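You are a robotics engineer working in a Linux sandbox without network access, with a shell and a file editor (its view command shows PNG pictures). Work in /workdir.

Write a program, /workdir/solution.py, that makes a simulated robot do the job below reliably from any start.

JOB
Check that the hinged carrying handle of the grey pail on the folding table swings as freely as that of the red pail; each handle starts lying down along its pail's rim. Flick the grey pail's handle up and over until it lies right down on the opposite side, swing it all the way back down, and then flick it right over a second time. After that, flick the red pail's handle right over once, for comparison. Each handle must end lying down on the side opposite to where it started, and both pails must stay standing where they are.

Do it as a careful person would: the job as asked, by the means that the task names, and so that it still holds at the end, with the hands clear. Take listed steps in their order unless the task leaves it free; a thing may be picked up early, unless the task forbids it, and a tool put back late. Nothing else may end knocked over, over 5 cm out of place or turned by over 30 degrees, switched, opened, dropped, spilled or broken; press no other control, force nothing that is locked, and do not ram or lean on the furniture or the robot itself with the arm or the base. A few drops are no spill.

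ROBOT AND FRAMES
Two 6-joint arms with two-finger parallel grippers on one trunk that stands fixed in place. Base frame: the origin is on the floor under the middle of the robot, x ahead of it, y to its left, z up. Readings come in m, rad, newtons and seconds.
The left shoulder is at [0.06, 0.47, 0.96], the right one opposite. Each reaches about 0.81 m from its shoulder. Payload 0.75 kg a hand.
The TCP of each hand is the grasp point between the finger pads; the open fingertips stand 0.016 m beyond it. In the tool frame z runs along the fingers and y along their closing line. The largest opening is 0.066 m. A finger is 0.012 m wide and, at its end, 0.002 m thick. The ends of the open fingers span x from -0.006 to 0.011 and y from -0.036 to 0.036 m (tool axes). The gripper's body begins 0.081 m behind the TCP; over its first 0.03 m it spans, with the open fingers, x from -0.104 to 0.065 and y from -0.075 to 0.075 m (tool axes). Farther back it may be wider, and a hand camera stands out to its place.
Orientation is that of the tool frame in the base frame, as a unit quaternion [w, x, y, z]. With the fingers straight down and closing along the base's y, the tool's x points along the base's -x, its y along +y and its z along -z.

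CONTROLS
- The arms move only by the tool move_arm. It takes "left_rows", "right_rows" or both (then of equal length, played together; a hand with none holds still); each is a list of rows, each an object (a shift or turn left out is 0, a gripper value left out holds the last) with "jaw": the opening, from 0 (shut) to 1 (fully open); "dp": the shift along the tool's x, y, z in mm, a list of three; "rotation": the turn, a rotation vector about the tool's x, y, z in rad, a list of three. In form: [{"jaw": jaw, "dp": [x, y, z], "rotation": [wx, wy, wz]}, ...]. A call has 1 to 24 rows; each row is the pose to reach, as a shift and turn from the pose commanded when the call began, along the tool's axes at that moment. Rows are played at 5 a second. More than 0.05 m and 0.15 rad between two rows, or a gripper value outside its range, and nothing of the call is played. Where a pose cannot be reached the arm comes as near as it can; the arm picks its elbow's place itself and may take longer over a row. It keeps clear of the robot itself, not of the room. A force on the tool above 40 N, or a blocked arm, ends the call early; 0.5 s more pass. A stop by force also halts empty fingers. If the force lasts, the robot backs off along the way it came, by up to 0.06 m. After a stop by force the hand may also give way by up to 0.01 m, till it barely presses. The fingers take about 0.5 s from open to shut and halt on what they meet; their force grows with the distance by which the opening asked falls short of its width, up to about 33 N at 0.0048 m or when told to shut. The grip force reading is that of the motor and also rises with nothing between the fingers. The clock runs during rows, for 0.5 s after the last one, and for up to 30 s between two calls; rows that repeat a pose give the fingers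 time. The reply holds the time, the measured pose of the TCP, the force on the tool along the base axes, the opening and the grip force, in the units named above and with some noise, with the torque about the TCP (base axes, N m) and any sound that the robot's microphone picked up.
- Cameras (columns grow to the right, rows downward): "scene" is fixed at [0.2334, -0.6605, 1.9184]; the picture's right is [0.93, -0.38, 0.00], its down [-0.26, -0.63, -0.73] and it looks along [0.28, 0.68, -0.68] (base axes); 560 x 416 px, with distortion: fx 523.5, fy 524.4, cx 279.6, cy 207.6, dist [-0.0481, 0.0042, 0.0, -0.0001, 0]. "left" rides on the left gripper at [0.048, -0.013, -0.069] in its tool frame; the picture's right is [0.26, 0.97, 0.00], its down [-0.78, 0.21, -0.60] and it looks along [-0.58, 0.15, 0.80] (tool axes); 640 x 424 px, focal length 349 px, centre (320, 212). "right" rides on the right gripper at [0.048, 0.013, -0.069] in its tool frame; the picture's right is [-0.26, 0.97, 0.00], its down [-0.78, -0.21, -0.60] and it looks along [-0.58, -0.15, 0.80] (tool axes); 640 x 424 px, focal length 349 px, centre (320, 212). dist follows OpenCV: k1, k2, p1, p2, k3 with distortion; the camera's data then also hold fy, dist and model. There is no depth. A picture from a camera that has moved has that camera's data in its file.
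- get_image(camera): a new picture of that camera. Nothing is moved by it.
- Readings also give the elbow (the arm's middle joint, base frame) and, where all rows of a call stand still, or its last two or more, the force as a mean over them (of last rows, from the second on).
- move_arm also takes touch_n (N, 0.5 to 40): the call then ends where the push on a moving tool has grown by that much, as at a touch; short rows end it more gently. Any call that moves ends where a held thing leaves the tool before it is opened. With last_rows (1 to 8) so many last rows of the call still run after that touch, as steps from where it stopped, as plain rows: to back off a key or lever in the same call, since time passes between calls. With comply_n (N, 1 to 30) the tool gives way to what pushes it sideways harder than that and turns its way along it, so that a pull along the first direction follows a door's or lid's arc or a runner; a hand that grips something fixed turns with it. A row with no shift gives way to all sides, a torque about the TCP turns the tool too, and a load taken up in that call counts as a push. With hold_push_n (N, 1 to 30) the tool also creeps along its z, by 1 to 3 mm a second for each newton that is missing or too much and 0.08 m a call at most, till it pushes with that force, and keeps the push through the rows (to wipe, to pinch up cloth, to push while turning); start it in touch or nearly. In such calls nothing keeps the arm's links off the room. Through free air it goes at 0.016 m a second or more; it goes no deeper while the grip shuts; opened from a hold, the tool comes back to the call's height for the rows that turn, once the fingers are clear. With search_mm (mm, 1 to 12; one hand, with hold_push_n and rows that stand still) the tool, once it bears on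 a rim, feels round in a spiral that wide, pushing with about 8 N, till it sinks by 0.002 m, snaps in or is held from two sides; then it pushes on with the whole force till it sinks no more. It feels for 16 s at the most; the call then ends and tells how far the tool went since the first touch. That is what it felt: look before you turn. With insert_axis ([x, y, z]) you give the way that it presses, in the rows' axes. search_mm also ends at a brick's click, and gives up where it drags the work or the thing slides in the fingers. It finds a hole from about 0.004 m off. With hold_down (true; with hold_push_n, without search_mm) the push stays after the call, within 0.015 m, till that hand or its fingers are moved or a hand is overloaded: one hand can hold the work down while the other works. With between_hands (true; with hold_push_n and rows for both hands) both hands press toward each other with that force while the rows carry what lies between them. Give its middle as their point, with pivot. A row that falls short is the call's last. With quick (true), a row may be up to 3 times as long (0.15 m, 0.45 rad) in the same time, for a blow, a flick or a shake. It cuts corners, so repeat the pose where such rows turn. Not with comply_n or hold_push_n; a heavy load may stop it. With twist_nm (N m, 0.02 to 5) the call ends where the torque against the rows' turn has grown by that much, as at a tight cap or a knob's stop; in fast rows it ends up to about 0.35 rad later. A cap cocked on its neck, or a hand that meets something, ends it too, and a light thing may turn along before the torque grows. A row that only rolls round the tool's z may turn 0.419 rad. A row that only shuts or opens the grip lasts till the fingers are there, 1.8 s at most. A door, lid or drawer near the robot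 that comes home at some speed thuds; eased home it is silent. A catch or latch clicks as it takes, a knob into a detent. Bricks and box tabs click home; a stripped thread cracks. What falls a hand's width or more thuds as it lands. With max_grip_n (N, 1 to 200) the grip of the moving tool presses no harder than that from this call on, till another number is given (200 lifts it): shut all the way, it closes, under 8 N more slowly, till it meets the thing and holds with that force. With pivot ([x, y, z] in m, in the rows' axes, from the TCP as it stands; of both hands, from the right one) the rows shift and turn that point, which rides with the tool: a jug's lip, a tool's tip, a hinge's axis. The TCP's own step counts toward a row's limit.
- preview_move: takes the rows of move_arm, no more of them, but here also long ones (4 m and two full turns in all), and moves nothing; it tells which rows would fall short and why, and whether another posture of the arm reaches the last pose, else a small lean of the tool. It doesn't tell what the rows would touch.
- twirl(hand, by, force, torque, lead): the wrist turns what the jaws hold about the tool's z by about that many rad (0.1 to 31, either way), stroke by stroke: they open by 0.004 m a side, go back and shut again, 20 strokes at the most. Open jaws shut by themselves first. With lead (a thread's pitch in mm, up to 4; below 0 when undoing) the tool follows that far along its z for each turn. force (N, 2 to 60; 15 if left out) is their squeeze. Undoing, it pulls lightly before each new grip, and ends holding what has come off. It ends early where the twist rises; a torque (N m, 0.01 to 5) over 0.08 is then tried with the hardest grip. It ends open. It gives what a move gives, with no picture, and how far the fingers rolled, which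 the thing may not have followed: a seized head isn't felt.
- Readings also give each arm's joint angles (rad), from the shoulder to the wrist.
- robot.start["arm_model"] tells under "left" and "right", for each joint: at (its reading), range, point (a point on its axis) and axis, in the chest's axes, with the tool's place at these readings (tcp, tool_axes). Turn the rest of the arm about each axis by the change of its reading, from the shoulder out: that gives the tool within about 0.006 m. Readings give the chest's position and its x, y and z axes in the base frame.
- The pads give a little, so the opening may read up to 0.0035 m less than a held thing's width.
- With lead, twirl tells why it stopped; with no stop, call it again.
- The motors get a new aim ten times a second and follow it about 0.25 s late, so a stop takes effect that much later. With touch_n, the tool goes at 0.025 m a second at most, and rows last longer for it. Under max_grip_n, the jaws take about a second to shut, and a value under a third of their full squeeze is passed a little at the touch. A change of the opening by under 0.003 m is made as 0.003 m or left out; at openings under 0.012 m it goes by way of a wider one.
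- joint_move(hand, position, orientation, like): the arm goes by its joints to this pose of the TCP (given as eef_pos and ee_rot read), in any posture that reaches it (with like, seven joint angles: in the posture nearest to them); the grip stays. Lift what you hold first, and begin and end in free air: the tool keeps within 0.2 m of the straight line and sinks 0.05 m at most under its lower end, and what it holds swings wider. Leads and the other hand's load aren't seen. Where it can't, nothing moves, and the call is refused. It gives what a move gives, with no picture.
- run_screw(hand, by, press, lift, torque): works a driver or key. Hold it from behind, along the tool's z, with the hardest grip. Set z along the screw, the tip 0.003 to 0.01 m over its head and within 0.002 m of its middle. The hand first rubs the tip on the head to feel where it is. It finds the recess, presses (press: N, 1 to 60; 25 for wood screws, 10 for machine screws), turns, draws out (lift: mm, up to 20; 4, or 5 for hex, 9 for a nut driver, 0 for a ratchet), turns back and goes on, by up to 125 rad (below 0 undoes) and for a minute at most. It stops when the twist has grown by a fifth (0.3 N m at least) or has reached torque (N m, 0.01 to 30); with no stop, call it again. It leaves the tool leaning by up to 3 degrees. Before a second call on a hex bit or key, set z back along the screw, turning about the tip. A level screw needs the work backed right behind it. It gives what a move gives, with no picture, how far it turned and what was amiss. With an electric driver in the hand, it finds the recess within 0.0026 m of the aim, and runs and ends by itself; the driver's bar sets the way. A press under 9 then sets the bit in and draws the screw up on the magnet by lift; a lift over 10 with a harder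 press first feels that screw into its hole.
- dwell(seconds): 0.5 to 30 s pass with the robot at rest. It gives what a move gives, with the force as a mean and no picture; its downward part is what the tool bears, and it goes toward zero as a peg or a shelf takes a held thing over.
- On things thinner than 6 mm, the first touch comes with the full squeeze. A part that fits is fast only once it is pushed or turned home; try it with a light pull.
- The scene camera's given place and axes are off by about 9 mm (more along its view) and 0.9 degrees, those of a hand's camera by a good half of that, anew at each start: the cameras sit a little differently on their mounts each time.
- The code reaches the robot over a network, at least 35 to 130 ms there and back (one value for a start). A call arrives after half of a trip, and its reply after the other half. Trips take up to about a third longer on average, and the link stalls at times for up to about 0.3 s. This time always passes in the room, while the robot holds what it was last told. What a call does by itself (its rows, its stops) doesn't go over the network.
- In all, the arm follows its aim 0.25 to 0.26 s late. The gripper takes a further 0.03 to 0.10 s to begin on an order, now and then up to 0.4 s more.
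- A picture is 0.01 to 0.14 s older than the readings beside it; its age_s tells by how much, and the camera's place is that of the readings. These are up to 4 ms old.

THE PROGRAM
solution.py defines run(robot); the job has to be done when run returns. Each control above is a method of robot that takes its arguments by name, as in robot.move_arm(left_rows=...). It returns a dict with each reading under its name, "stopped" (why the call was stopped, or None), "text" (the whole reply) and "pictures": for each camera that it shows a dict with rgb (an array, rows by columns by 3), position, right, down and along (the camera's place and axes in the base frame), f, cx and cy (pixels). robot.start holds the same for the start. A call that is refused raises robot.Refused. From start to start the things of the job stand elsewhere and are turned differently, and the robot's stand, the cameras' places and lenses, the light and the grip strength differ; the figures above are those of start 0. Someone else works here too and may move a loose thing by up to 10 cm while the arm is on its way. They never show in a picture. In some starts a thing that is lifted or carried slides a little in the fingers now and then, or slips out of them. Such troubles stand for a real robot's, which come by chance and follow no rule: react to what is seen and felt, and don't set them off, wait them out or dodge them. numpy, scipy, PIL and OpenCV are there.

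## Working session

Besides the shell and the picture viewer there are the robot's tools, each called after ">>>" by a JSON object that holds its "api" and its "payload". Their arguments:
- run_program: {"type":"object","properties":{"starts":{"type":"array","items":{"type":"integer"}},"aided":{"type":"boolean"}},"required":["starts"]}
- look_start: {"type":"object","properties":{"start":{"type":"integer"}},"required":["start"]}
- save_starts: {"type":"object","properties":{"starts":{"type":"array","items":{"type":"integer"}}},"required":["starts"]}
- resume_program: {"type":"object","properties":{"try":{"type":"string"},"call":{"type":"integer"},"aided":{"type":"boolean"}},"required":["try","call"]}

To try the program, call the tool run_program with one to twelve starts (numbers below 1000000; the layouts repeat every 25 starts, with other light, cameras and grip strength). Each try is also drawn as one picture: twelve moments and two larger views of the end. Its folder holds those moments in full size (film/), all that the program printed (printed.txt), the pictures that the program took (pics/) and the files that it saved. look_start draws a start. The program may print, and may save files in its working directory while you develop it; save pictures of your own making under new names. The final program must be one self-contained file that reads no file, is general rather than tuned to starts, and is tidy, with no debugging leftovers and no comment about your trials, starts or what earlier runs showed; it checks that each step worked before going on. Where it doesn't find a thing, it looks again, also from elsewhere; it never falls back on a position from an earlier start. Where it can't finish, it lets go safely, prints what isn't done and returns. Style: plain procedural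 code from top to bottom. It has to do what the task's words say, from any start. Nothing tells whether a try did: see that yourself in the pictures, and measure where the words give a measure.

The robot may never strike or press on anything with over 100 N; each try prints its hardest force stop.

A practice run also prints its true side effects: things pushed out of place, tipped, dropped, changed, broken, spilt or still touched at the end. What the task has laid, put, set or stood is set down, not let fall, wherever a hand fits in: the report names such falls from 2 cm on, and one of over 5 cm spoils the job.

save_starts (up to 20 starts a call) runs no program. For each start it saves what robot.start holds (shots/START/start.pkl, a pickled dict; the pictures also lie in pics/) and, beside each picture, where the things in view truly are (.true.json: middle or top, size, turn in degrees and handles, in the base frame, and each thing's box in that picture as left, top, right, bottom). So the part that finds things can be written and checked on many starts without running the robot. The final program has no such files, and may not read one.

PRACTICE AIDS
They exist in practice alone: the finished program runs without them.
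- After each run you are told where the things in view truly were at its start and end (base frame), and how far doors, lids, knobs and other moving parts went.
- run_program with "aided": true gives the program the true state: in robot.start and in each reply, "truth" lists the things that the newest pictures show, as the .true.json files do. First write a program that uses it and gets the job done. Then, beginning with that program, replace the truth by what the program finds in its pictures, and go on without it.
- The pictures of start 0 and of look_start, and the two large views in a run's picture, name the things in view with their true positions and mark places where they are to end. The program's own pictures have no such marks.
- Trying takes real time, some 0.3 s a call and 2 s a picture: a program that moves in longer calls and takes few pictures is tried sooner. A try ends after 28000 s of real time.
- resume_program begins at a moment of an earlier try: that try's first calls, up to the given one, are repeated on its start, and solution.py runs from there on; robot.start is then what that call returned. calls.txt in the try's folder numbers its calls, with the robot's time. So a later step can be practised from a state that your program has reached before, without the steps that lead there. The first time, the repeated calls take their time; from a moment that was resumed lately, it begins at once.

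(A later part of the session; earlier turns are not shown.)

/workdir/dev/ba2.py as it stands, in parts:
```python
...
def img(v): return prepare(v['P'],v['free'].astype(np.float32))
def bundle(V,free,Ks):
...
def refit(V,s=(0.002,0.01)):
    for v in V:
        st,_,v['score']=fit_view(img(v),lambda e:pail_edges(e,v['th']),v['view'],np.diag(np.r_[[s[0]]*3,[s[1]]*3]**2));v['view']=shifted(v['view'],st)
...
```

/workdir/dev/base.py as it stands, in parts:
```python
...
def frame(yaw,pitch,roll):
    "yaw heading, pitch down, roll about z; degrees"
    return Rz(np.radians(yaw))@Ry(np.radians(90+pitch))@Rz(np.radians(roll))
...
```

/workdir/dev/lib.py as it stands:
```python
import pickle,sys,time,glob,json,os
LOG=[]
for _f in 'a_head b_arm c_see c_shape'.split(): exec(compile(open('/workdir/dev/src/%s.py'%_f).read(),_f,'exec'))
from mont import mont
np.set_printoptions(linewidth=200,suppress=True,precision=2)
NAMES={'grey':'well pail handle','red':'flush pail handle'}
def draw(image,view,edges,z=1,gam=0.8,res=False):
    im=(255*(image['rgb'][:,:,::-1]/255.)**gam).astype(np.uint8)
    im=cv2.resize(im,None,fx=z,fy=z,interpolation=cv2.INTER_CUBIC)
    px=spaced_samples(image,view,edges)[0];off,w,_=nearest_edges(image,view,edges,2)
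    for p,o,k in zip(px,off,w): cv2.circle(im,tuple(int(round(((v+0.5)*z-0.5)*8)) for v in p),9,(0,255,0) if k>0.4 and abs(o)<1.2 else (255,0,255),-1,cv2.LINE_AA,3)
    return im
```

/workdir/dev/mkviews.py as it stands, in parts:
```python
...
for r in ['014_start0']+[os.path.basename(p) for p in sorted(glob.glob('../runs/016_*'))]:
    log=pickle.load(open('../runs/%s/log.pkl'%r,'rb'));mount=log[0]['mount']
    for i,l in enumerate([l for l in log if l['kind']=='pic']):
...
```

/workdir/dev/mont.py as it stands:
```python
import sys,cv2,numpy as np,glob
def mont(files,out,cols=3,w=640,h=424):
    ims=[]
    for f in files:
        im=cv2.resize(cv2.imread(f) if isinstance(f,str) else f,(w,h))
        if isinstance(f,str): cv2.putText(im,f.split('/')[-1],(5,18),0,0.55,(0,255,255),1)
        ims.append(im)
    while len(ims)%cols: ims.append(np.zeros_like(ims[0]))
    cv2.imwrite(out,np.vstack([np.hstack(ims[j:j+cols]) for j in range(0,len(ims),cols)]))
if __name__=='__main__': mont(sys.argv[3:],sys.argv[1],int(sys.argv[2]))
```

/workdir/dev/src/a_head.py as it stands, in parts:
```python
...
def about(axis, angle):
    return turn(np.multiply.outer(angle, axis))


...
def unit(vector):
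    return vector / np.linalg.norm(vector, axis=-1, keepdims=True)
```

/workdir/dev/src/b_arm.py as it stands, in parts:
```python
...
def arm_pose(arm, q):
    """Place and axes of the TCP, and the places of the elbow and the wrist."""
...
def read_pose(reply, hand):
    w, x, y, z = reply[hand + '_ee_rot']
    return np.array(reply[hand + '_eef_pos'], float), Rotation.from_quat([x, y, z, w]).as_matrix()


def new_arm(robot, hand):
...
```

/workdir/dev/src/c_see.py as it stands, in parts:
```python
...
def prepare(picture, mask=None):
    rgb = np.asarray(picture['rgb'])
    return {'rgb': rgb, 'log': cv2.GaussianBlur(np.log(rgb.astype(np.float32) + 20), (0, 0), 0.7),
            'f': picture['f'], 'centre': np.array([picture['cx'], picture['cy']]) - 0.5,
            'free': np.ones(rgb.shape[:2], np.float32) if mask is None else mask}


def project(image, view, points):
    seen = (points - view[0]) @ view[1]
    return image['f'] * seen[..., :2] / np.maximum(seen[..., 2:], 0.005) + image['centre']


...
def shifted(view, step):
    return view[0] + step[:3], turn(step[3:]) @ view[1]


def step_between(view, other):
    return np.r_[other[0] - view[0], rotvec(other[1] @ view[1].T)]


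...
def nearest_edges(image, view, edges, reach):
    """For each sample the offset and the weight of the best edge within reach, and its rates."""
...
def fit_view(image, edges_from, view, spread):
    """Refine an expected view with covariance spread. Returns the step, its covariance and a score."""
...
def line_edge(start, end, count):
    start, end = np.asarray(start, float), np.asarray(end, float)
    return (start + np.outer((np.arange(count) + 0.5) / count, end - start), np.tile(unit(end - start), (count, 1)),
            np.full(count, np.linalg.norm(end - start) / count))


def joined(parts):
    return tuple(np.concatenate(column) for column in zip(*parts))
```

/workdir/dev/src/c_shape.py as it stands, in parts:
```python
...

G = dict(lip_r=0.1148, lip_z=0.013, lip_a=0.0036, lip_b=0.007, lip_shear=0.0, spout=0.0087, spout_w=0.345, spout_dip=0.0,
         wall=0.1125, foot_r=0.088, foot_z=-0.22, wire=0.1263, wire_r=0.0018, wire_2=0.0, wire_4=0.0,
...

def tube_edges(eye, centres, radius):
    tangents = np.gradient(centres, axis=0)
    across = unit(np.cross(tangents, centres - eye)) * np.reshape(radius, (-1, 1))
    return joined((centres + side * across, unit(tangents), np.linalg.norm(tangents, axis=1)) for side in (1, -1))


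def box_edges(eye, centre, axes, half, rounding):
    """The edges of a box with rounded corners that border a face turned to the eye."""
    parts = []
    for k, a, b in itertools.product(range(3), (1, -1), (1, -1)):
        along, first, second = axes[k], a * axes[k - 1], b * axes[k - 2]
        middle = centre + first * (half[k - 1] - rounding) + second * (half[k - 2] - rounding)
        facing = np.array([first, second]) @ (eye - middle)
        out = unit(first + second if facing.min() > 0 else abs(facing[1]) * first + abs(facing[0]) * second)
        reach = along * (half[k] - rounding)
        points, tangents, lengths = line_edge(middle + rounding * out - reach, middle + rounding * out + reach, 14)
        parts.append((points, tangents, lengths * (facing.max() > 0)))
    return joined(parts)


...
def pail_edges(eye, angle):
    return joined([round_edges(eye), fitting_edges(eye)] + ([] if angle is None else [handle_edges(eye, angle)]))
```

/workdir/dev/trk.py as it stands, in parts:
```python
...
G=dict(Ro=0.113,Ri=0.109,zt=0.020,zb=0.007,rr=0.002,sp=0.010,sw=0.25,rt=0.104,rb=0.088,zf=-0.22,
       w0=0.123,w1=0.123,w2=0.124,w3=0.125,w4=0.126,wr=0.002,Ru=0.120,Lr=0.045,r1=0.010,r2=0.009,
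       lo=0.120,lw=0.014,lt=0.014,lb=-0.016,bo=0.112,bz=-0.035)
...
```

View /tmp/m.png

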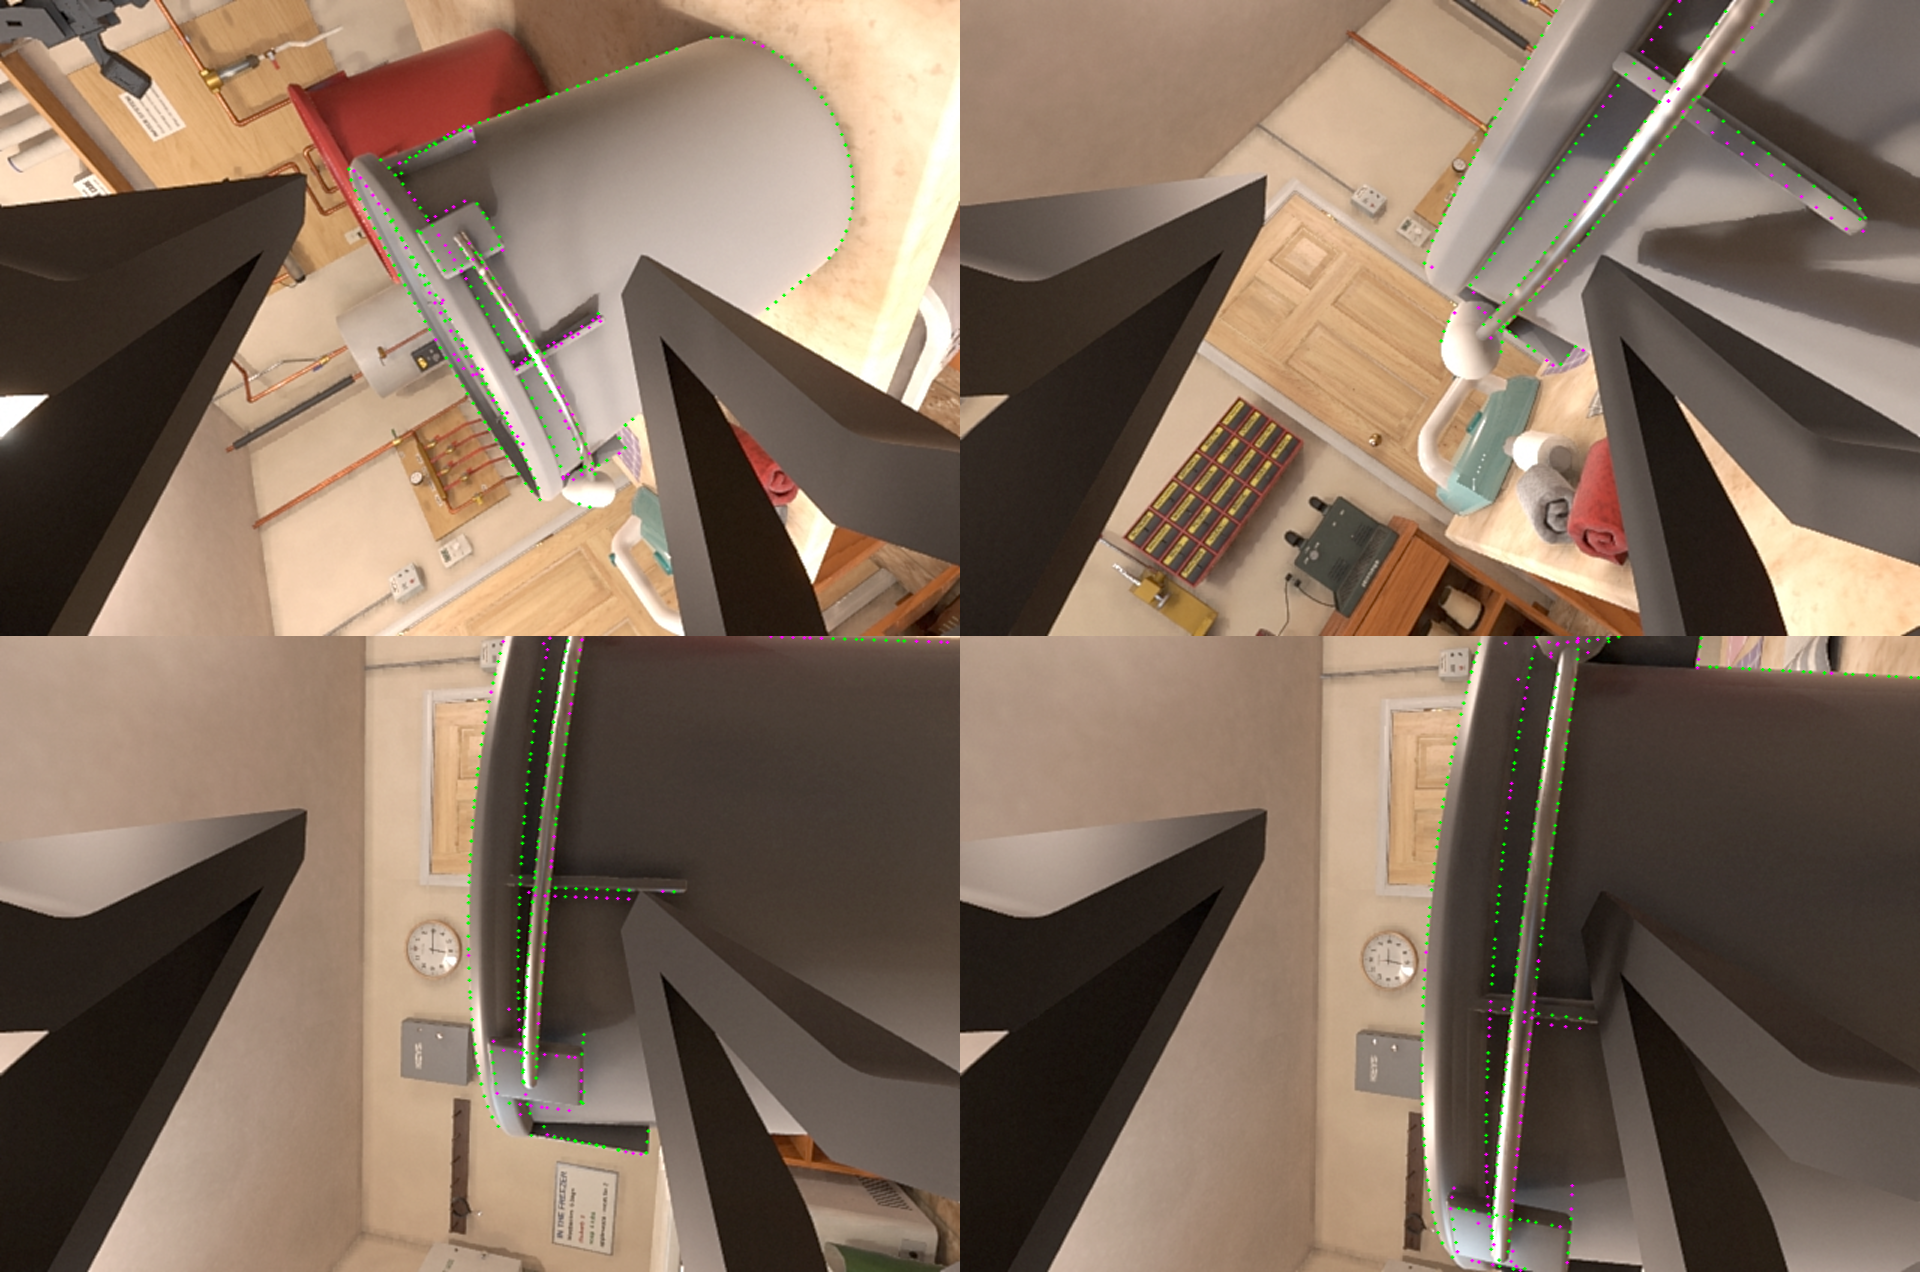

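```bash
cd /workdir/dev; cat > src/c_cam.py <<'E'

# ---------------------------------------------------------------- the hand cameras
# The tips of the open fingers, in the tool frame.

FINGER_CORNERS, FINGER_FACE, FINGER_END = (-0.002, 0.0078), 0.033, 0.0163


def finger_outline(side):
    """Corners of one finger's outline as its camera sees it: back, tip, front."""
    far, near = (np.array([x, side * FINGER_FACE, FINGER_END]) for x in FINGER_CORNERS)
    back = near + [0, side * 0.002, 0]
    return np.array([back + 0.075 * np.array([0.211, side * 0.416, -1]), back, near, far,
                     far + 0.12 * np.array([-0.35, side * 0.095, -1])])


def finger_edges(eye):
    parts = []
    for side in (1, -1):
        outline = finger_outline(side)
        for first, low, high in ((0, 0.6, 0.98), (2, 0.15, 0.85), (3, 0.02, 0.42)):
            span = outline[first + 1] - outline[first]
            points, tangents, lengths = line_edge(outline[first] + low * span, outline[first] + high * span, 50)
            parts.append((points, SG * side * tangents, lengths * (3 if first == 2 else 1)))
    return joined(parts)


def calibrate_camera(arm, pictures):
    """Find how the camera really sits on the hand from the fingers in its pictures."""
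    image = prepare(pictures[0])
    image.update(log=np.mean([prepare(picture)['log'] for picture in pictures], 0), dark=True)
    view = arm['drawn mount']
    step, spread, score = fit_view(image, finger_edges, view, np.diag(np.repeat([0.0055, 0.007], 3) ** 2))
    arm['mount'] = shifted(view, step)
    covered = np.zeros(image['free'].shape, np.uint8)
    for side in (1, -1):
        cv2.fillPoly(covered, [project(image, arm['mount'], finger_outline(side)).astype(np.int32)], 1)
    arm['free'] = 1 - cv2.dilate(covered, np.ones((7, 7))).astype(np.float32)
    return spread, score

E
sed -i "s/'a_head b_arm c_see c_shape'/'a_head b_arm c_see c_shape c_cam'/" lib.py
cat >> lib.py <<'E'
SG=1
if os.path.exists('/workdir/dev/G.pkl'): G.update(pickle.load(open('/workdir/dev/G.pkl','rb')))
def drawn(s,h):
    p,A=read_pose(s,h);P=s['pictures'][h]
    return (np.array(P['position'])-p)@A,Rotation.from_matrix(A.T@np.c_[P['right'],P['down'],P['along']]).as_matrix()
E
cat > tcal.py <<'E'
from lib import *
import lib
for sg in (1,-1):
    lib.SG=sg;s=pickle.load(open('../shots/0/start.pkl','rb'));a={'drawn mount':drawn(s,'left')};print(sg,calibrate_camera(a,[s['pictures']['left']])[1])
E
python tcal.py; python -c "
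import json;print([t for t in json.load(open('../shots/0/pics/000_scene.true.json'))['things'] if 'pail' in t['name']])"
```

```text
1 0.14093538
-1 1.0
[{'name': 'well pail handle', 'centre': [0.577, 0.174, 1.094], 'handles': [[0.583, 0.183, 1.093]], 'moves': 'turns', 'axis': [-0.84, 0.54, 0.0], 'pivot': [0.515, 0.077, 1.1], 'now': 93.0, 'shut_open': [93.0, -93.0], 'box': [225, 222, 344, 245]}, {'name': 'flush pail handle', 'centre': [0.666, -0.26, 1.094], 'handles': [[0.676, -0.26, 1.093]], 'moves': 'turns', 'axis': [0.0, 1.0, 0.0], 'pivot': [0.55, -0.26, 1.1], 'now': 93.0, 'shut_open': [93.0, -93.0], 'box': [422, 319, 453, 419]}, {'name': 'flush pail', 'centre': [0.55, -0.26, 1.0], 'size': [0.24, 0.236, 0.24], 'yaw': 90.0, 'tilt': 0, 'foot_top_z': [0.88, 1.12], 'box': [304, 299, 448, 420]}]
```

```bash
cd /workdir/dev; sed -i 's/SG \* side \* tangents/-side * tangents/' src/c_cam.py; cat > tcal.py <<'E'
from lib import *
sc=[]
for f in sorted(glob.glob('../shots/*/start.pkl')):
    s=pickle.load(open(f,'rb'))
    for h in ('left','right'):
        a={'drawn mount':drawn(s,h)};sc.append((round(float(calibrate_camera(a,[s['pictures'][h]])[1]),2),f.split('/')[2],h))
print(sorted(sc)[:12])
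tips=np.array([[0.003,s*0.033,0.0163] for s in (1,-1)])
for r in sorted(glob.glob('../runs/016_*')):
    log=pickle.load(open(r+'/log.pkl','rb'));s=log[0]['start']
    for h in ('left','right'):
        pics=[s['pictures'][h]]+[l['P'] for l in log if l['kind']=='pic' and l['hand']==h]
        a={'drawn mount':drawn(s,h)};cov,q=calibrate_camera(a,pics);m=a['mount'];out=[]
        for sel in ([0],[0,1],[2,3],[4,5,6],[7,8,9],[10,11,12]):
            q1=calibrate_camera(a,[pics[i] for i in sel])[1];m1=a['mount']
            out.append(np.r_[np.abs((tips-m1[0])@m1[1]-(tips-m[0])@m[1]).max(0)*1e3,np.linalg.norm(step_between(m,m1)[3:])*1e3,q1])
        print(r[-7:],h,round(q,2),step_between(a['drawn mount'],m)*1e3,'sd',np.sqrt(np.diag(cov))*1e3,'| 1:',out[0],'2:',np.max(out[1:3],0),'3:',np.max(out[3:],0))
E
python tcal.py
```

```text
[(0.76, '10', 'right'), (0.84, '6', 'left'), (0.91, '77', 'right'), (0.93, '77', 'left'), (0.94, '38', 'left'), (0.94, '53', 'left'), (0.95, '29', 'left'), (0.95, '30', 'right'), (0.95, '62', 'left'), (0.95, '78', 'left'), (0.95, '80', 'right'), (0.96, '3', 'left')]
_start0 left 1.0 [ 3.37  1.58 -6.01  0.1  -1.7   1.9 ] sd [0.32 0.46 0.38 3.49 4.67 3.18] | 1: [0.02 0.05 0.16 0.47 1.  ] 2: [0.03 0.03 0.11 0.98 1.  ] 3: [0.04 0.07 0.11 1.11 1.  ]
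_start0 right 1.0 [-6.91 -1.45  7.27  5.   -4.43 -0.01] sd [0.18 0.28 0.24 2.68 3.46 2.05] | 1: [0.02 0.02 0.08 0.74 1.  ] 2: [0.03 0.02 0.16 1.77 0.97] 3: [0.02 0.04 0.05 1.52 1.  ]
_start1 left 1.0 [-0.54  1.19  1.08 -4.95 -7.82 -3.23] sd [0.25 0.38 0.32 3.23 4.22 2.79] | 1: [0.02 0.02 0.05 0.74 1.  ] 2: [0.03 0.05 0.04 0.58 1.  ] 3: [0.11 0.17 0.15 4.28 0.99]
_start1 right 1.0 [ 0.14 -0.36  5.78 -3.02  5.98  3.56] sd [0.23 0.36 0.29 3.11 4.07 2.77] | 1: [0.02 0.02 0.05 0.65 1.  ] 2: [0.01 0.05 0.06 1.84 1.  ] 3: [0.25 0.17 0.64 2.21 0.92]
start29 left 1.0 [-10.78  -2.23   7.41   5.08  -5.68  -0.81] sd [0.18 0.25 0.24 2.58 3.3  1.82] | 1: [0.02 0.06 0.31 2.56 0.95] 2: [0.04 0.03 0.19 2.53 1.  ] 3: [0.03 0.04 0.09 1.09 0.99]
start29 right 0.99 [ 0.31 -4.03  0.12 -2.75 -4.51  5.15] sd [0.25 0.38 0.32 3.18 4.18 2.79] | 1: [0.09 0.15 0.23 2.89 0.99] 2: [0.07 0.06 0.16 4.21 0.98] 3: [0.08 0.18 0.18 2.03 0.89]
start34 left 1.0 [ 2.77  1.79  2.01 -0.8   1.08 -2.02] sd [0.25 0.41 0.33 3.26 4.22 3.01] | 1: [0.01 0.   0.02 0.27 1.  ] 2: [0.01 0.01 0.02 0.34 1.  ] 3: [0.01 0.01 0.02 0.52 1.  ]
start34 right 1.0 [-2.89 -0.18  9.05  2.05 -2.29  5.59] sd [0.2  0.32 0.27 2.91 3.78 2.45] | 1: [0.03 0.07 0.26 1.47 0.98] 2: [0.05 0.08 0.25 1.68 0.98] 3: [0.14 0.09 0.43 1.79 0.97]
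_start7 left 1.0 [ 7.91  7.01  2.6  -1.45 -4.13 -2.07] sd [0.26 0.47 0.35 3.43 4.5  3.51] | 1: [0.01 0.05 0.02 0.77 0.97] 2: [0.01 0.04 0.06 0.4  0.99] 3: [0.05 0.05 0.1  0.78 1.  ]
_start7 right 1.0 [ 0.32 -2.72  2.15 -2.35 -6.21 -0.05] sd [0.24 0.37 0.31 3.11 4.1  2.76] | 1: [0.02 0.04 0.09 0.81 1.  ] 2: [0.01 0.06 0.06 0.74 1.  ] 3: [0.03 0.05 0.14 2.13 0.98]
```

```bash
cd /workdir/dev; cat > kin2.py <<'E'
from ba2 import *
from scipy.optimize import least_squares
class Rb: pass
sets=[]
for r in sorted(set(v['run'] for v in V)):
    log=pickle.load(open('../runs/%s/log.pkl'%r,'rb'));s=log[0]['start'];pics=[l for l in log if l['kind']=='pic'];rb=Rb();rb.start=s
    for h in ('left','right'):
        a=new_arm(rb,h);a['drawn mount']=drawn(s,h);cov,_=calibrate_camera(a,[s['pictures'][h]]);items=[]
        for v in V:
            l=pics[v['i']] if v['run']==r else None
            if l is None or l['hand']!=h or v['score']<0.5 or (r[:3]=='014' and v['i'] not in (0,1,2,3,4,22,23,24,25,26)): continue
            I=img(v);off,w,J=nearest_edges(I,v['view'],pail_edges(v['view'][0],v['th']),2);W=w/(1+(off/0.8)**2)/3
            S=np.linalg.inv(J.T@(J*W[:,None])+np.eye(6))+np.diag(np.repeat([0.0003,0.002],3)**2)
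            t=l['truth'][NAMES[l['name']]]
            items.append((l['q'],v['view'],np.linalg.inv(np.linalg.cholesky(S)),np.array(t['pivot']),np.arctan2(t['axis'][1],t['axis'][0])-np.pi/2,v['tag']))
        sets.append((r,a,np.linalg.inv(np.linalg.cholesky(cov)),items))
    del log,pics
def res1(g,x,st,raw=False):
    r,a,Lm,items=st;out=[];m=shifted(shifted(a['mount'],x[6:12]),g[2:8])
    for q,view,L,c,yaw,tag in items:
        p,A=arm_pose(a,q+x[:6])[:2];F=about(Z,yaw+x[15]);e=(p+A@m[0]-c-x[12:15]-g[1]*Z)@F;C=F.T@A@m[1]
        d=step_between((e/g[0],C),view);out.append(np.r_[(d[:3]+np.cross(d[3:],-view[0]))@view[1],d[3:]@view[1]] if raw else L@d)
    if raw: return np.array(out)
    o=np.concatenate(out);o=o/np.sqrt(1+(o/4)**2)**0.5
    return np.r_[o,x[:6]/0.05,Lm@x[6:12],x[12:16]/[0.0003,0.0003,0.0001,0.008]]
def res(v): return np.concatenate([res1(v[:8],v[8+16*i:24+16*i],st) for i,st in enumerate(sets)]+[v[2:8]/np.repeat([0.002,0.01],3)])
v=np.r_[1,np.zeros(7+16*len(sets))]
for it in range(6):
    H=np.diag(np.r_[0,0,1/np.repeat([0.002,0.01],3)**2,np.zeros(len(v)-8)]);B=-H@v
    for i,st in enumerate(sets):
        ix=np.r_[np.arange(8),8+16*i+np.arange(16)];u=v[ix];r0=res1(u[:8],u[8:],st)
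        J=np.array([(res1(w[:8],w[8:],st)-r0)/1e-6 for w in u+1e-6*np.eye(24)]).T;H[np.ix_(ix,ix)]+=J.T@J;B[ix]-=J.T@r0
    v+=np.linalg.solve(H,B)
print('scale',v[0],'z',v[1],'mount',v[2:8]*1e3,'sd',np.sqrt(np.diag(np.linalg.inv(H)))[:8]*1e3)
for i,st in enumerate(sets):
    x=v[8+16*i:24+16*i];R=res1(v[:8],x,st,True);print(st[0],st[1]['hand'],len(R),'d',x[:6]*1e3,'rms',np.sqrt((R**2).mean(0))*1e3,'chi %.2f'%np.sqrt((res1(v[:8],x,st)[:6*len(R)]**2).mean()))
E
time python kin2.py
```

```text
scale 0.9885294545055494 z 0.002274309420192529 mount [ 0.46  0.39 -0.51  0.67  0.61  5.3 ] sd [0.74 0.15 0.18 0.27 0.23 0.96 1.24 5.14]
014_start0 left 5 d [ -8.21  -5.76   0.51   9.22 -17.77 -35.34] rms [ 1.22  0.26  3.44 14.47  5.51  6.78] chi 1.05
014_start0 right 5 d [  7.65  -8.1   10.64 -10.36 -13.6   58.34] rms [0.67 0.82 1.86 5.17 4.61 5.16] chi 1.37
016_start0 left 14 d [ -8.17  -3.82  -0.4    9.35 -14.92 -33.05] rms [0.45 0.38 0.66 5.22 5.36 3.18] chi 1.03
016_start0 right 14 d [  6.02  -4.04  -1.59  -9.9  -20.78  65.63] rms [0.97 0.81 1.06 7.79 7.01 5.86] chi 1.44
016_start1 left 14 d [ 10.07   5.11  -7.83 -21.42  25.59   2.65] rms [0.7  1.29 2.22 4.91 4.71 2.82] chi 1.25
016_start1 right 14 d [-23.26  -1.52  -3.4   61.35   3.2  -26.94] rms [1.21 0.87 1.02 6.99 7.18 3.45] chi 1.52
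016_start29 left 9 d [-39.49  -4.53   1.06  82.39 -30.04  35.95] rms [1.21 1.76 1.53 5.77 6.65 5.64] chi 1.64
016_start29 right 14 d [ 18.57  -6.11  -0.54 -36.69 -23.11  -5.09] rms [0.83 1.07 1.85 5.37 5.32 4.2 ] chi 1.46
016_start34 left 13 d [  8.38  -2.92  -5.31 -29.14  -7.45 -71.52] rms [0.61 0.73 0.83 7.37 5.   5.63] chi 1.12
016_start34 right 14 d [-2.52  3.05 -3.57 -1.42 18.92 35.01] rms [1.62 0.87 1.5  5.34 3.9  5.38] chi 1.50
016_start7 left 13 d [ -9.71  -2.9   -1.5   28.56   9.84 -40.89] rms [0.51 0.52 0.87 4.32 7.97 4.17] chi 1.24
016_start7 right 14 d [ -5.85   4.71 -12.6    6.06  32.23  16.65] rms [0.82 0.9  1.23 7.46 6.7  6.45] chi 1.45
real	0m4.328s
user	0m5.819s
sys	0m0.190s
```

```bash
cd /workdir/dev; cat > ba4.py <<'E'
from ba2 import *
import ba2
s=0.9885
if abs(G['foot_z']+0.22)<1e-6:
    for k in G:
        if k not in('spout_w','rib_tilt','lug_tilt'): G[k]*=s
    G.update(wire=0.126,wire_2=0,wire_4=0,spout_dip=0)
    for v in V: v['view']=(v['view'][0]*s,v['view'][1])
    pickle.dump(G,open('G.pkl','wb'));pickle.dump(V,open('views2.pkl','wb'))
free=[k for k in G if k not in ('wire','wire_2','wire_4','spout_dip','lug_round','rib_round','roller_l')]
G0=dict(G);import io,contextlib
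print(' '.join('%8s'%k[:8] for k in free))
for nm in sys.argv[1:]:
  for r in sorted(set(v['run'] for v in V))[1:]:
    G.update(G0);W=[v for v in V if v['run']==r and v['name']==nm and v['score']>0.45]
    with contextlib.redirect_stdout(io.StringIO()): bundle(W,free,(3,3,2,2,2,2))
    print(' '.join('%8.2f'%(G[k]*1000) for k in free),nm,r[-3:],flush=True)
E
python ba4.py; (python ba4.py grey > /tmp/g.txt & python ba4.py red > /tmp/r.txt; wait); cat /tmp/g.txt /tmp/r.txt
```

```text
   lip_r    lip_z    lip_a    lip_b lip_shea    spout  spout_w     wall   foot_r   foot_z   wire_r   roller roller_r roller_r  lug_out    lug_w  lug_top  lug_bot lug_tilt  rib_out rib_tilt    rib_z    rib_t
   lip_r    lip_z    lip_a    lip_b lip_shea    spout  spout_w     wall   foot_r   foot_z   wire_r   roller roller_r roller_r  lug_out    lug_w  lug_top  lug_bot lug_tilt  rib_out rib_tilt    rib_z    rib_t
  115.48    12.27     4.17     7.83     1.19     7.91   331.90   112.42    88.96  -218.35     1.75   124.74    10.28     8.69   122.61    13.87    12.84   -16.33   -34.57   119.02     5.90   -40.56     1.06 grey rt0
  116.06    13.03     3.95     7.62     1.11     7.07   254.35   112.57    88.73  -216.62     2.13   126.56    10.25     9.01   122.37    12.99    12.57   -15.92     2.61   119.22   -10.64   -40.06     1.36 grey rt1
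  116.03    12.23     3.89     7.70     0.87     7.55   243.44   112.27    88.94  -216.97     1.93   125.60    10.10     8.84   122.12    13.20    11.22   -16.28    -6.39   118.06     3.53   -40.49     0.83 grey t29
  115.47    12.70     3.74     7.46     1.11     6.64   255.18   112.14    88.35  -217.04     2.24   126.01    10.63     8.38   122.52    12.80    14.72   -15.30    -5.49   118.59    -6.14   -40.81     0.26 grey t34
  115.93    12.85     3.87     7.52     0.72     7.60   263.95   112.54    88.50  -216.60     1.95   125.65    10.46     8.90   122.62    12.83    12.88   -15.68   -25.12   118.63    -0.75   -41.07     0.09 grey rt7
   lip_r    lip_z    lip_a    lip_b lip_shea    spout  spout_w     wall   foot_r   foot_z   wire_r   roller roller_r roller_r  lug_out    lug_w  lug_top  lug_bot lug_tilt  rib_out rib_tilt    rib_z    rib_t
  115.48    12.19     3.70     7.66     0.60     7.72   258.54   112.21    88.50  -218.24     2.21   125.36    10.85     8.86   122.17    13.74    12.22   -16.62    -4.20   119.07    -0.72   -40.40     0.23 red rt0
  115.56    12.75     4.03     7.50     0.82     7.17   261.12   112.34    88.18  -218.67     2.22   125.65    10.72     8.95   122.82    13.15    13.22   -15.62   -19.65   119.09    -0.72   -40.31     0.90 red rt1
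  116.11    13.26     3.51     7.67     0.97     6.88   219.11   112.79    87.94  -216.94     2.43   126.02     9.94     8.68   123.07    13.66    13.69   -14.94   -26.66   119.04     1.59   -39.57     0.22 red t29
  114.92    12.60     3.48     7.67     0.13     6.96   240.02   111.75    87.56  -216.42     2.79   126.64    10.82     9.07   122.03    13.32    12.41   -16.82    -5.91   117.89    -5.41   -39.18     0.93 red t34
  114.72     9.92     3.59     7.42     1.04     7.41   249.31   111.74    87.48  -218.94     1.45   124.34     9.65     7.95   121.84    13.63    10.67   -17.91   -10.82   117.81    -4.51   -42.65     1.00 red rt7
```

```bash
cd /workdir/dev; rm G.pkl; python - <<'E'
s=open('src/c_shape.py').read()
a=s.index('G = dict(');b=s.index('def tube_edges')
s=s[:a]+'''LIP_RADIUS, LIP_HEIGHT, LIP_HALF_WIDTH, LIP_HALF_HEIGHT, LIP_LEAN = 0.1156, 0.01255, 0.00385, 0.0076, 0.00085
WALL_RADIUS, WALL_SLOPE, FOOT_HEIGHT = 0.1123, 0.11, -0.2174
WIRE_RADIUS = 0.126
LYING = np.radians(-3)


def wall_radius(height):
    return WALL_RADIUS + WALL_SLOPE * height


'''+s[b:]
a=s.index('def box_edges')
s=s[:a]+'''def box_edges(eye, low, high, rounding):
    """The edges of an upright box with rounded corners that border a face turned to the eye."""
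    corners = np.array([low, high]) + [[rounding], [-rounding]]
    k, a, b = np.array(list(itertools.product(range(3), (1, -1), (1, -1)))).T
    along, first, second = np.eye(3)[k], a[:, None] * np.eye(3)[k - 1], b[:, None] * np.eye(3)[k - 2]
    half = (corners[1] - corners[0]) / 2
    middle = corners.mean(0) + (first + second) * half
    to_first, to_second = ((face * (eye - middle)).sum(1, keepdims=True) for face in (first, second))
    out = unit(np.where((to_first > 0) & (to_second > 0), first + second, abs(to_second) * first + abs(to_first) * second))
    points = (middle + rounding * out)[:, None] + np.linspace(-0.93, 0.93, 14)[:, None] * (along * half)[:, None]
    lengths = half[k] / 7 * (np.maximum(to_first, to_second)[:, 0] > 0)
    return points.reshape(-1, 3), along.repeat(14, 0), lengths.repeat(14)


def in_sight(eye, edges, slack):
    """The edges, with no length where the wall or the lip is in the way by more than slack."""
    rays = edges[0] - eye
    hidden = np.zeros(len(rays), bool)
    for level, slope, low, high in ((wall_radius(eye[2]), WALL_SLOPE, FOOT_HEIGHT, 0.008), (0.1185, 0, 0.007, 0.019)):
        a = rays[:, 0] ** 2 + rays[:, 1] ** 2 - (slope * rays[:, 2]) ** 2
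        b = rays[:, :2] @ eye[:2] - level * slope * rays[:, 2]
        square = b * b - a * (eye[:2] @ eye[:2] - level ** 2)
        for side in (1, -1):
            part = (side * np.sqrt(np.maximum(square, 0)) - b) / a
            height, behind = eye[2] + part * rays[:, 2], (1 - part) * np.linalg.norm(rays, axis=1)
            hidden |= (square > 0) & (part > 0) & (behind > slack) & (height > low) & (height < high)
    return edges[0], edges[1], edges[2] * ~hidden


def round_edges(eye, spout=0.0073):
    """Outlines of the lip, the wall and the foot."""
    turns = np.linspace(0, 2 * np.pi, 360, endpoint=False)
    outward = np.c_[np.cos(turns), np.sin(turns), 0 * turns]
    ring = outward * (LIP_RADIUS + spout * np.exp(-((turns - np.pi) / 0.255) ** 2))[:, None] + LIP_HEIGHT * Z
    tangents = np.gradient(ring, axis=0)
    across = unit(np.cross(tangents, Z))
    up = (eye[2] - LIP_HEIGHT) / LIP_HALF_HEIGHT
    out = (((eye - ring) * across).sum(1) - LIP_LEAN * up) / LIP_HALF_WIDTH
    level, parts = wall_radius(eye[2]), []
    for side in (1, -1):
        touch = (np.arctan2(up, out) + side * np.arccos(1 / np.maximum(np.hypot(out, up), 1)))[:, None]
        points = ring + across * LIP_HALF_WIDTH * np.cos(touch) + (across * LIP_LEAN + Z * LIP_HALF_HEIGHT) * np.sin(touch)
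        shown = (np.hypot(out, up) > 1) & ((np.cos(touch) > -0.3) | (np.sin(touch) > 0))[:, 0]
        parts.append(in_sight(eye, (points, unit(tangents), np.linalg.norm(tangents, axis=1) * shown), 0.04))
        if np.hypot(*eye[:2]) > level + 0.02:
            flank = about(Z, side * np.arccos(level / np.hypot(*eye[:2]))) @ unit(eye * [1, 1, 0])
            parts.append(line_edge(*(flank * wall_radius(z) + z * Z for z in (FOOT_HEIGHT + 0.01, -0.04)), 90))
    parts.append((outward * wall_radius(FOOT_HEIGHT) + FOOT_HEIGHT * Z, np.cross(Z, outward),
                  0.0015 * (outward @ eye > level + 0.02)))
    return joined(parts)


def fitting_edges(eye):
    """Edges of the two lugs and of the six ribs under the lip."""
    lug = (0.108, -0.0133, -0.016), (0.1224, 0.0133, 0.0128), 0.0015
    rib = (0.107, -0.0012, -0.0404), (0.1187, 0.0012, 0.008), 0.0005
    parts = []
    for degrees, box in [(90, lug), (-90, lug)] + [(60 * k, rib) for k in range(6)]:
        axes = about(Z, np.radians(degrees))
        points, tangents, lengths = box_edges(eye @ axes, *box)
        points[:, 0] = np.maximum(points[:, 0], np.sqrt(wall_radius(points[:, 2]) ** 2 - points[:, 1] ** 2) + 0.0002)
        parts.append((points @ axes.T, tangents @ axes.T, lengths))
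    return in_sight(eye, joined(parts), 0.0005)


def handle_edges(eye, angle):
    """Outlines of the wire and of the roller on it."""
    bow = WIRE_RADIUS * np.array([np.cos(angle), 0, np.sin(angle)])
    around, along = np.radians(np.linspace(2, 68, 90))[:, None], np.linspace(-0.039, 0.039, 30)[:, None]
    parts = [tube_edges(eye, np.sin(around) * bow + side * WIRE_RADIUS * np.cos(around) * Y, 0.002) for side in (1, -1)]
    return in_sight(eye, joined(parts + [tube_edges(eye, bow + along * Y, 0.0104 - 0.87 * along ** 2)]), 0.002)


def pail_edges(eye, angle):
    return joined([round_edges(eye), fitting_edges(eye)] + ([] if angle is None else [handle_edges(eye, angle)]))

'''
s=s.replace("np.reshape(radius, (-1, 1))","radius")
open('src/c_shape.py','w').write(s)
E
cat > t14.py <<'E'
from ba2 import *
log=pickle.load(open('../runs/014_start0/log.pkl','rb'));s=log[0]['start'];pics=[l for l in log if l['kind']=='pic']
A={h:{'drawn mount':drawn(s,h)} for h in ('left','right')}
for h in A: calibrate_camera(A[h],[s['pictures'][h]])
W=[v for v in V if v['run'][:3]=='014'];t0=time.time();refit(W,(0.003,0.012));print(time.time()-t0)
for v in W:
    l=pics[v['i']];way=l['way']
    if way is None: continue
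    em,Cm=A[l['hand']]['mount'];e,C=v['view'];Rt=C@Cm.T;pt=e-Rt@em;th=v['th'];t=l['truth'][NAMES[l['name']]]
    H=min((about(Y,th)@(pt+Rt@[x,-way[1]*FINGER_FACE,FINGER_END]) for x in FINGER_CORNERS),key=lambda h:np.hypot(*h[:2]))
    n=about(Y,th)@Rt[:,1]*way[1];o=unit(H*[1,1,0])
    print(v['i'],l['name'],l['tag'],'s%.2f th%.0f'%(v['score'],np.degrees(th)),'rh%.1f n%.1f al%.0f hook%.0f'%(np.hypot(*H[:2])*1e3,H[2]*1e3,np.degrees(np.arctan2(H[0],abs(H[1]))),np.degrees(np.arcsin(n@o))),t['pivot'],'yaw%.0f'%np.degrees(np.arctan2(t['axis'][1],t['axis'][0])))
mont([draw(img(v),v['view'],pail_edges(v['view'][0],v['th']),1) for v in W if v['i'] in (13,15,16,27,28,29,30,31,8)],'/tmp/m.png',3)
E
python t14.py
```

```text
1.8877642154693604
1 grey b90 s0.73 th-3 rh199.8 n-39.5 al34 hook22 [0.515, 0.077, 1.1] yaw147
2 grey b40 s0.79 th-3 rh151.9 n-17.7 al40 hook21 [0.515, 0.077, 1.1] yaw147
3 grey b15 s0.78 th-3 rh131.4 n-15.1 al44 hook22 [0.515, 0.077, 1.1] yaw147
4 grey b0 s0.70 th-3 rh120.2 n-8.1 al45 hook22 [0.515, 0.077, 1.1] yaw147
5 grey a8 s0.71 th4 rh120.8 n-2.1 al46 hook14 [0.515, 0.077, 1.1] yaw147
6 grey a30 s0.66 th28 rh118.5 n-1.0 al47 hook17 [0.514, 0.076, 1.1] yaw148
7 grey a55 s0.62 th55 rh115.1 n-0.5 al49 hook18 [0.512, 0.077, 1.1] yaw149
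8 grey a80 s0.70 th77 rh112.2 n2.3 al45 hook17 [0.51, 0.077, 1.1] yaw151
9 grey a112 s0.51 th183 rh76.7 n-82.2 al24 hook36 [0.509, 0.077, 1.1] yaw151
10 grey out s0.54 th183 rh121.2 n-119.5 al11 hook23 [0.509, 0.077, 1.1] yaw151
12 grey b90 s0.71 th183 rh192.1 n34.5 al20 hook18 [0.509, 0.077, 1.1] yaw151
13 grey b40 s0.73 th183 rh155.3 n21.9 al28 hook21 [0.509, 0.077, 1.1] yaw151
14 grey b15 s0.76 th183 rh126.9 n13.7 al33 hook22 [0.509, 0.077, 1.1] yaw151
15 grey b0 s0.67 th183 rh115.9 n9.6 al40 hook22 [0.509, 0.077, 1.1] yaw151
16 grey a8 s0.66 th179 rh114.3 n0.4 al38 hook14 [0.512, 0.076, 1.101] yaw151
23 red b90 s0.73 th-3 rh183.6 n-12.4 al22 hook11 [0.55, -0.26, 1.1] yaw90
24 red b40 s0.82 th-3 rh148.8 n-22.4 al28 hook11 [0.55, -0.26, 1.1] yaw90
25 red b15 s0.73 th-3 rh129.0 n-11.7 al32 hook11 [0.55, -0.26, 1.1] yaw90
26 red b0 s0.71 th-3 rh120.5 n-9.0 al38 hook12 [0.55, -0.26, 1.1] yaw90
27 red a8 s0.67 th7 rh123.4 n-2.3 al36 hook7 [0.549, -0.26, 1.1] yaw89
28 red a30 s0.66 th26 rh121.3 n-2.8 al39 hook5 [0.547, -0.258, 1.101] yaw89
29 red a55 s0.64 th49 rh125.0 n7.6 al36 hook2 [0.542, -0.262, 1.1] yaw84
30 red a80 s0.49 th61 rh110.4 n19.7 al38 hook-8 [0.531, -0.263, 1.1] yaw78
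31 red a112 s0.57 th76 rh99.8 n34.8 al35 hook-17 [0.525, -0.268, 1.1] yaw72
```

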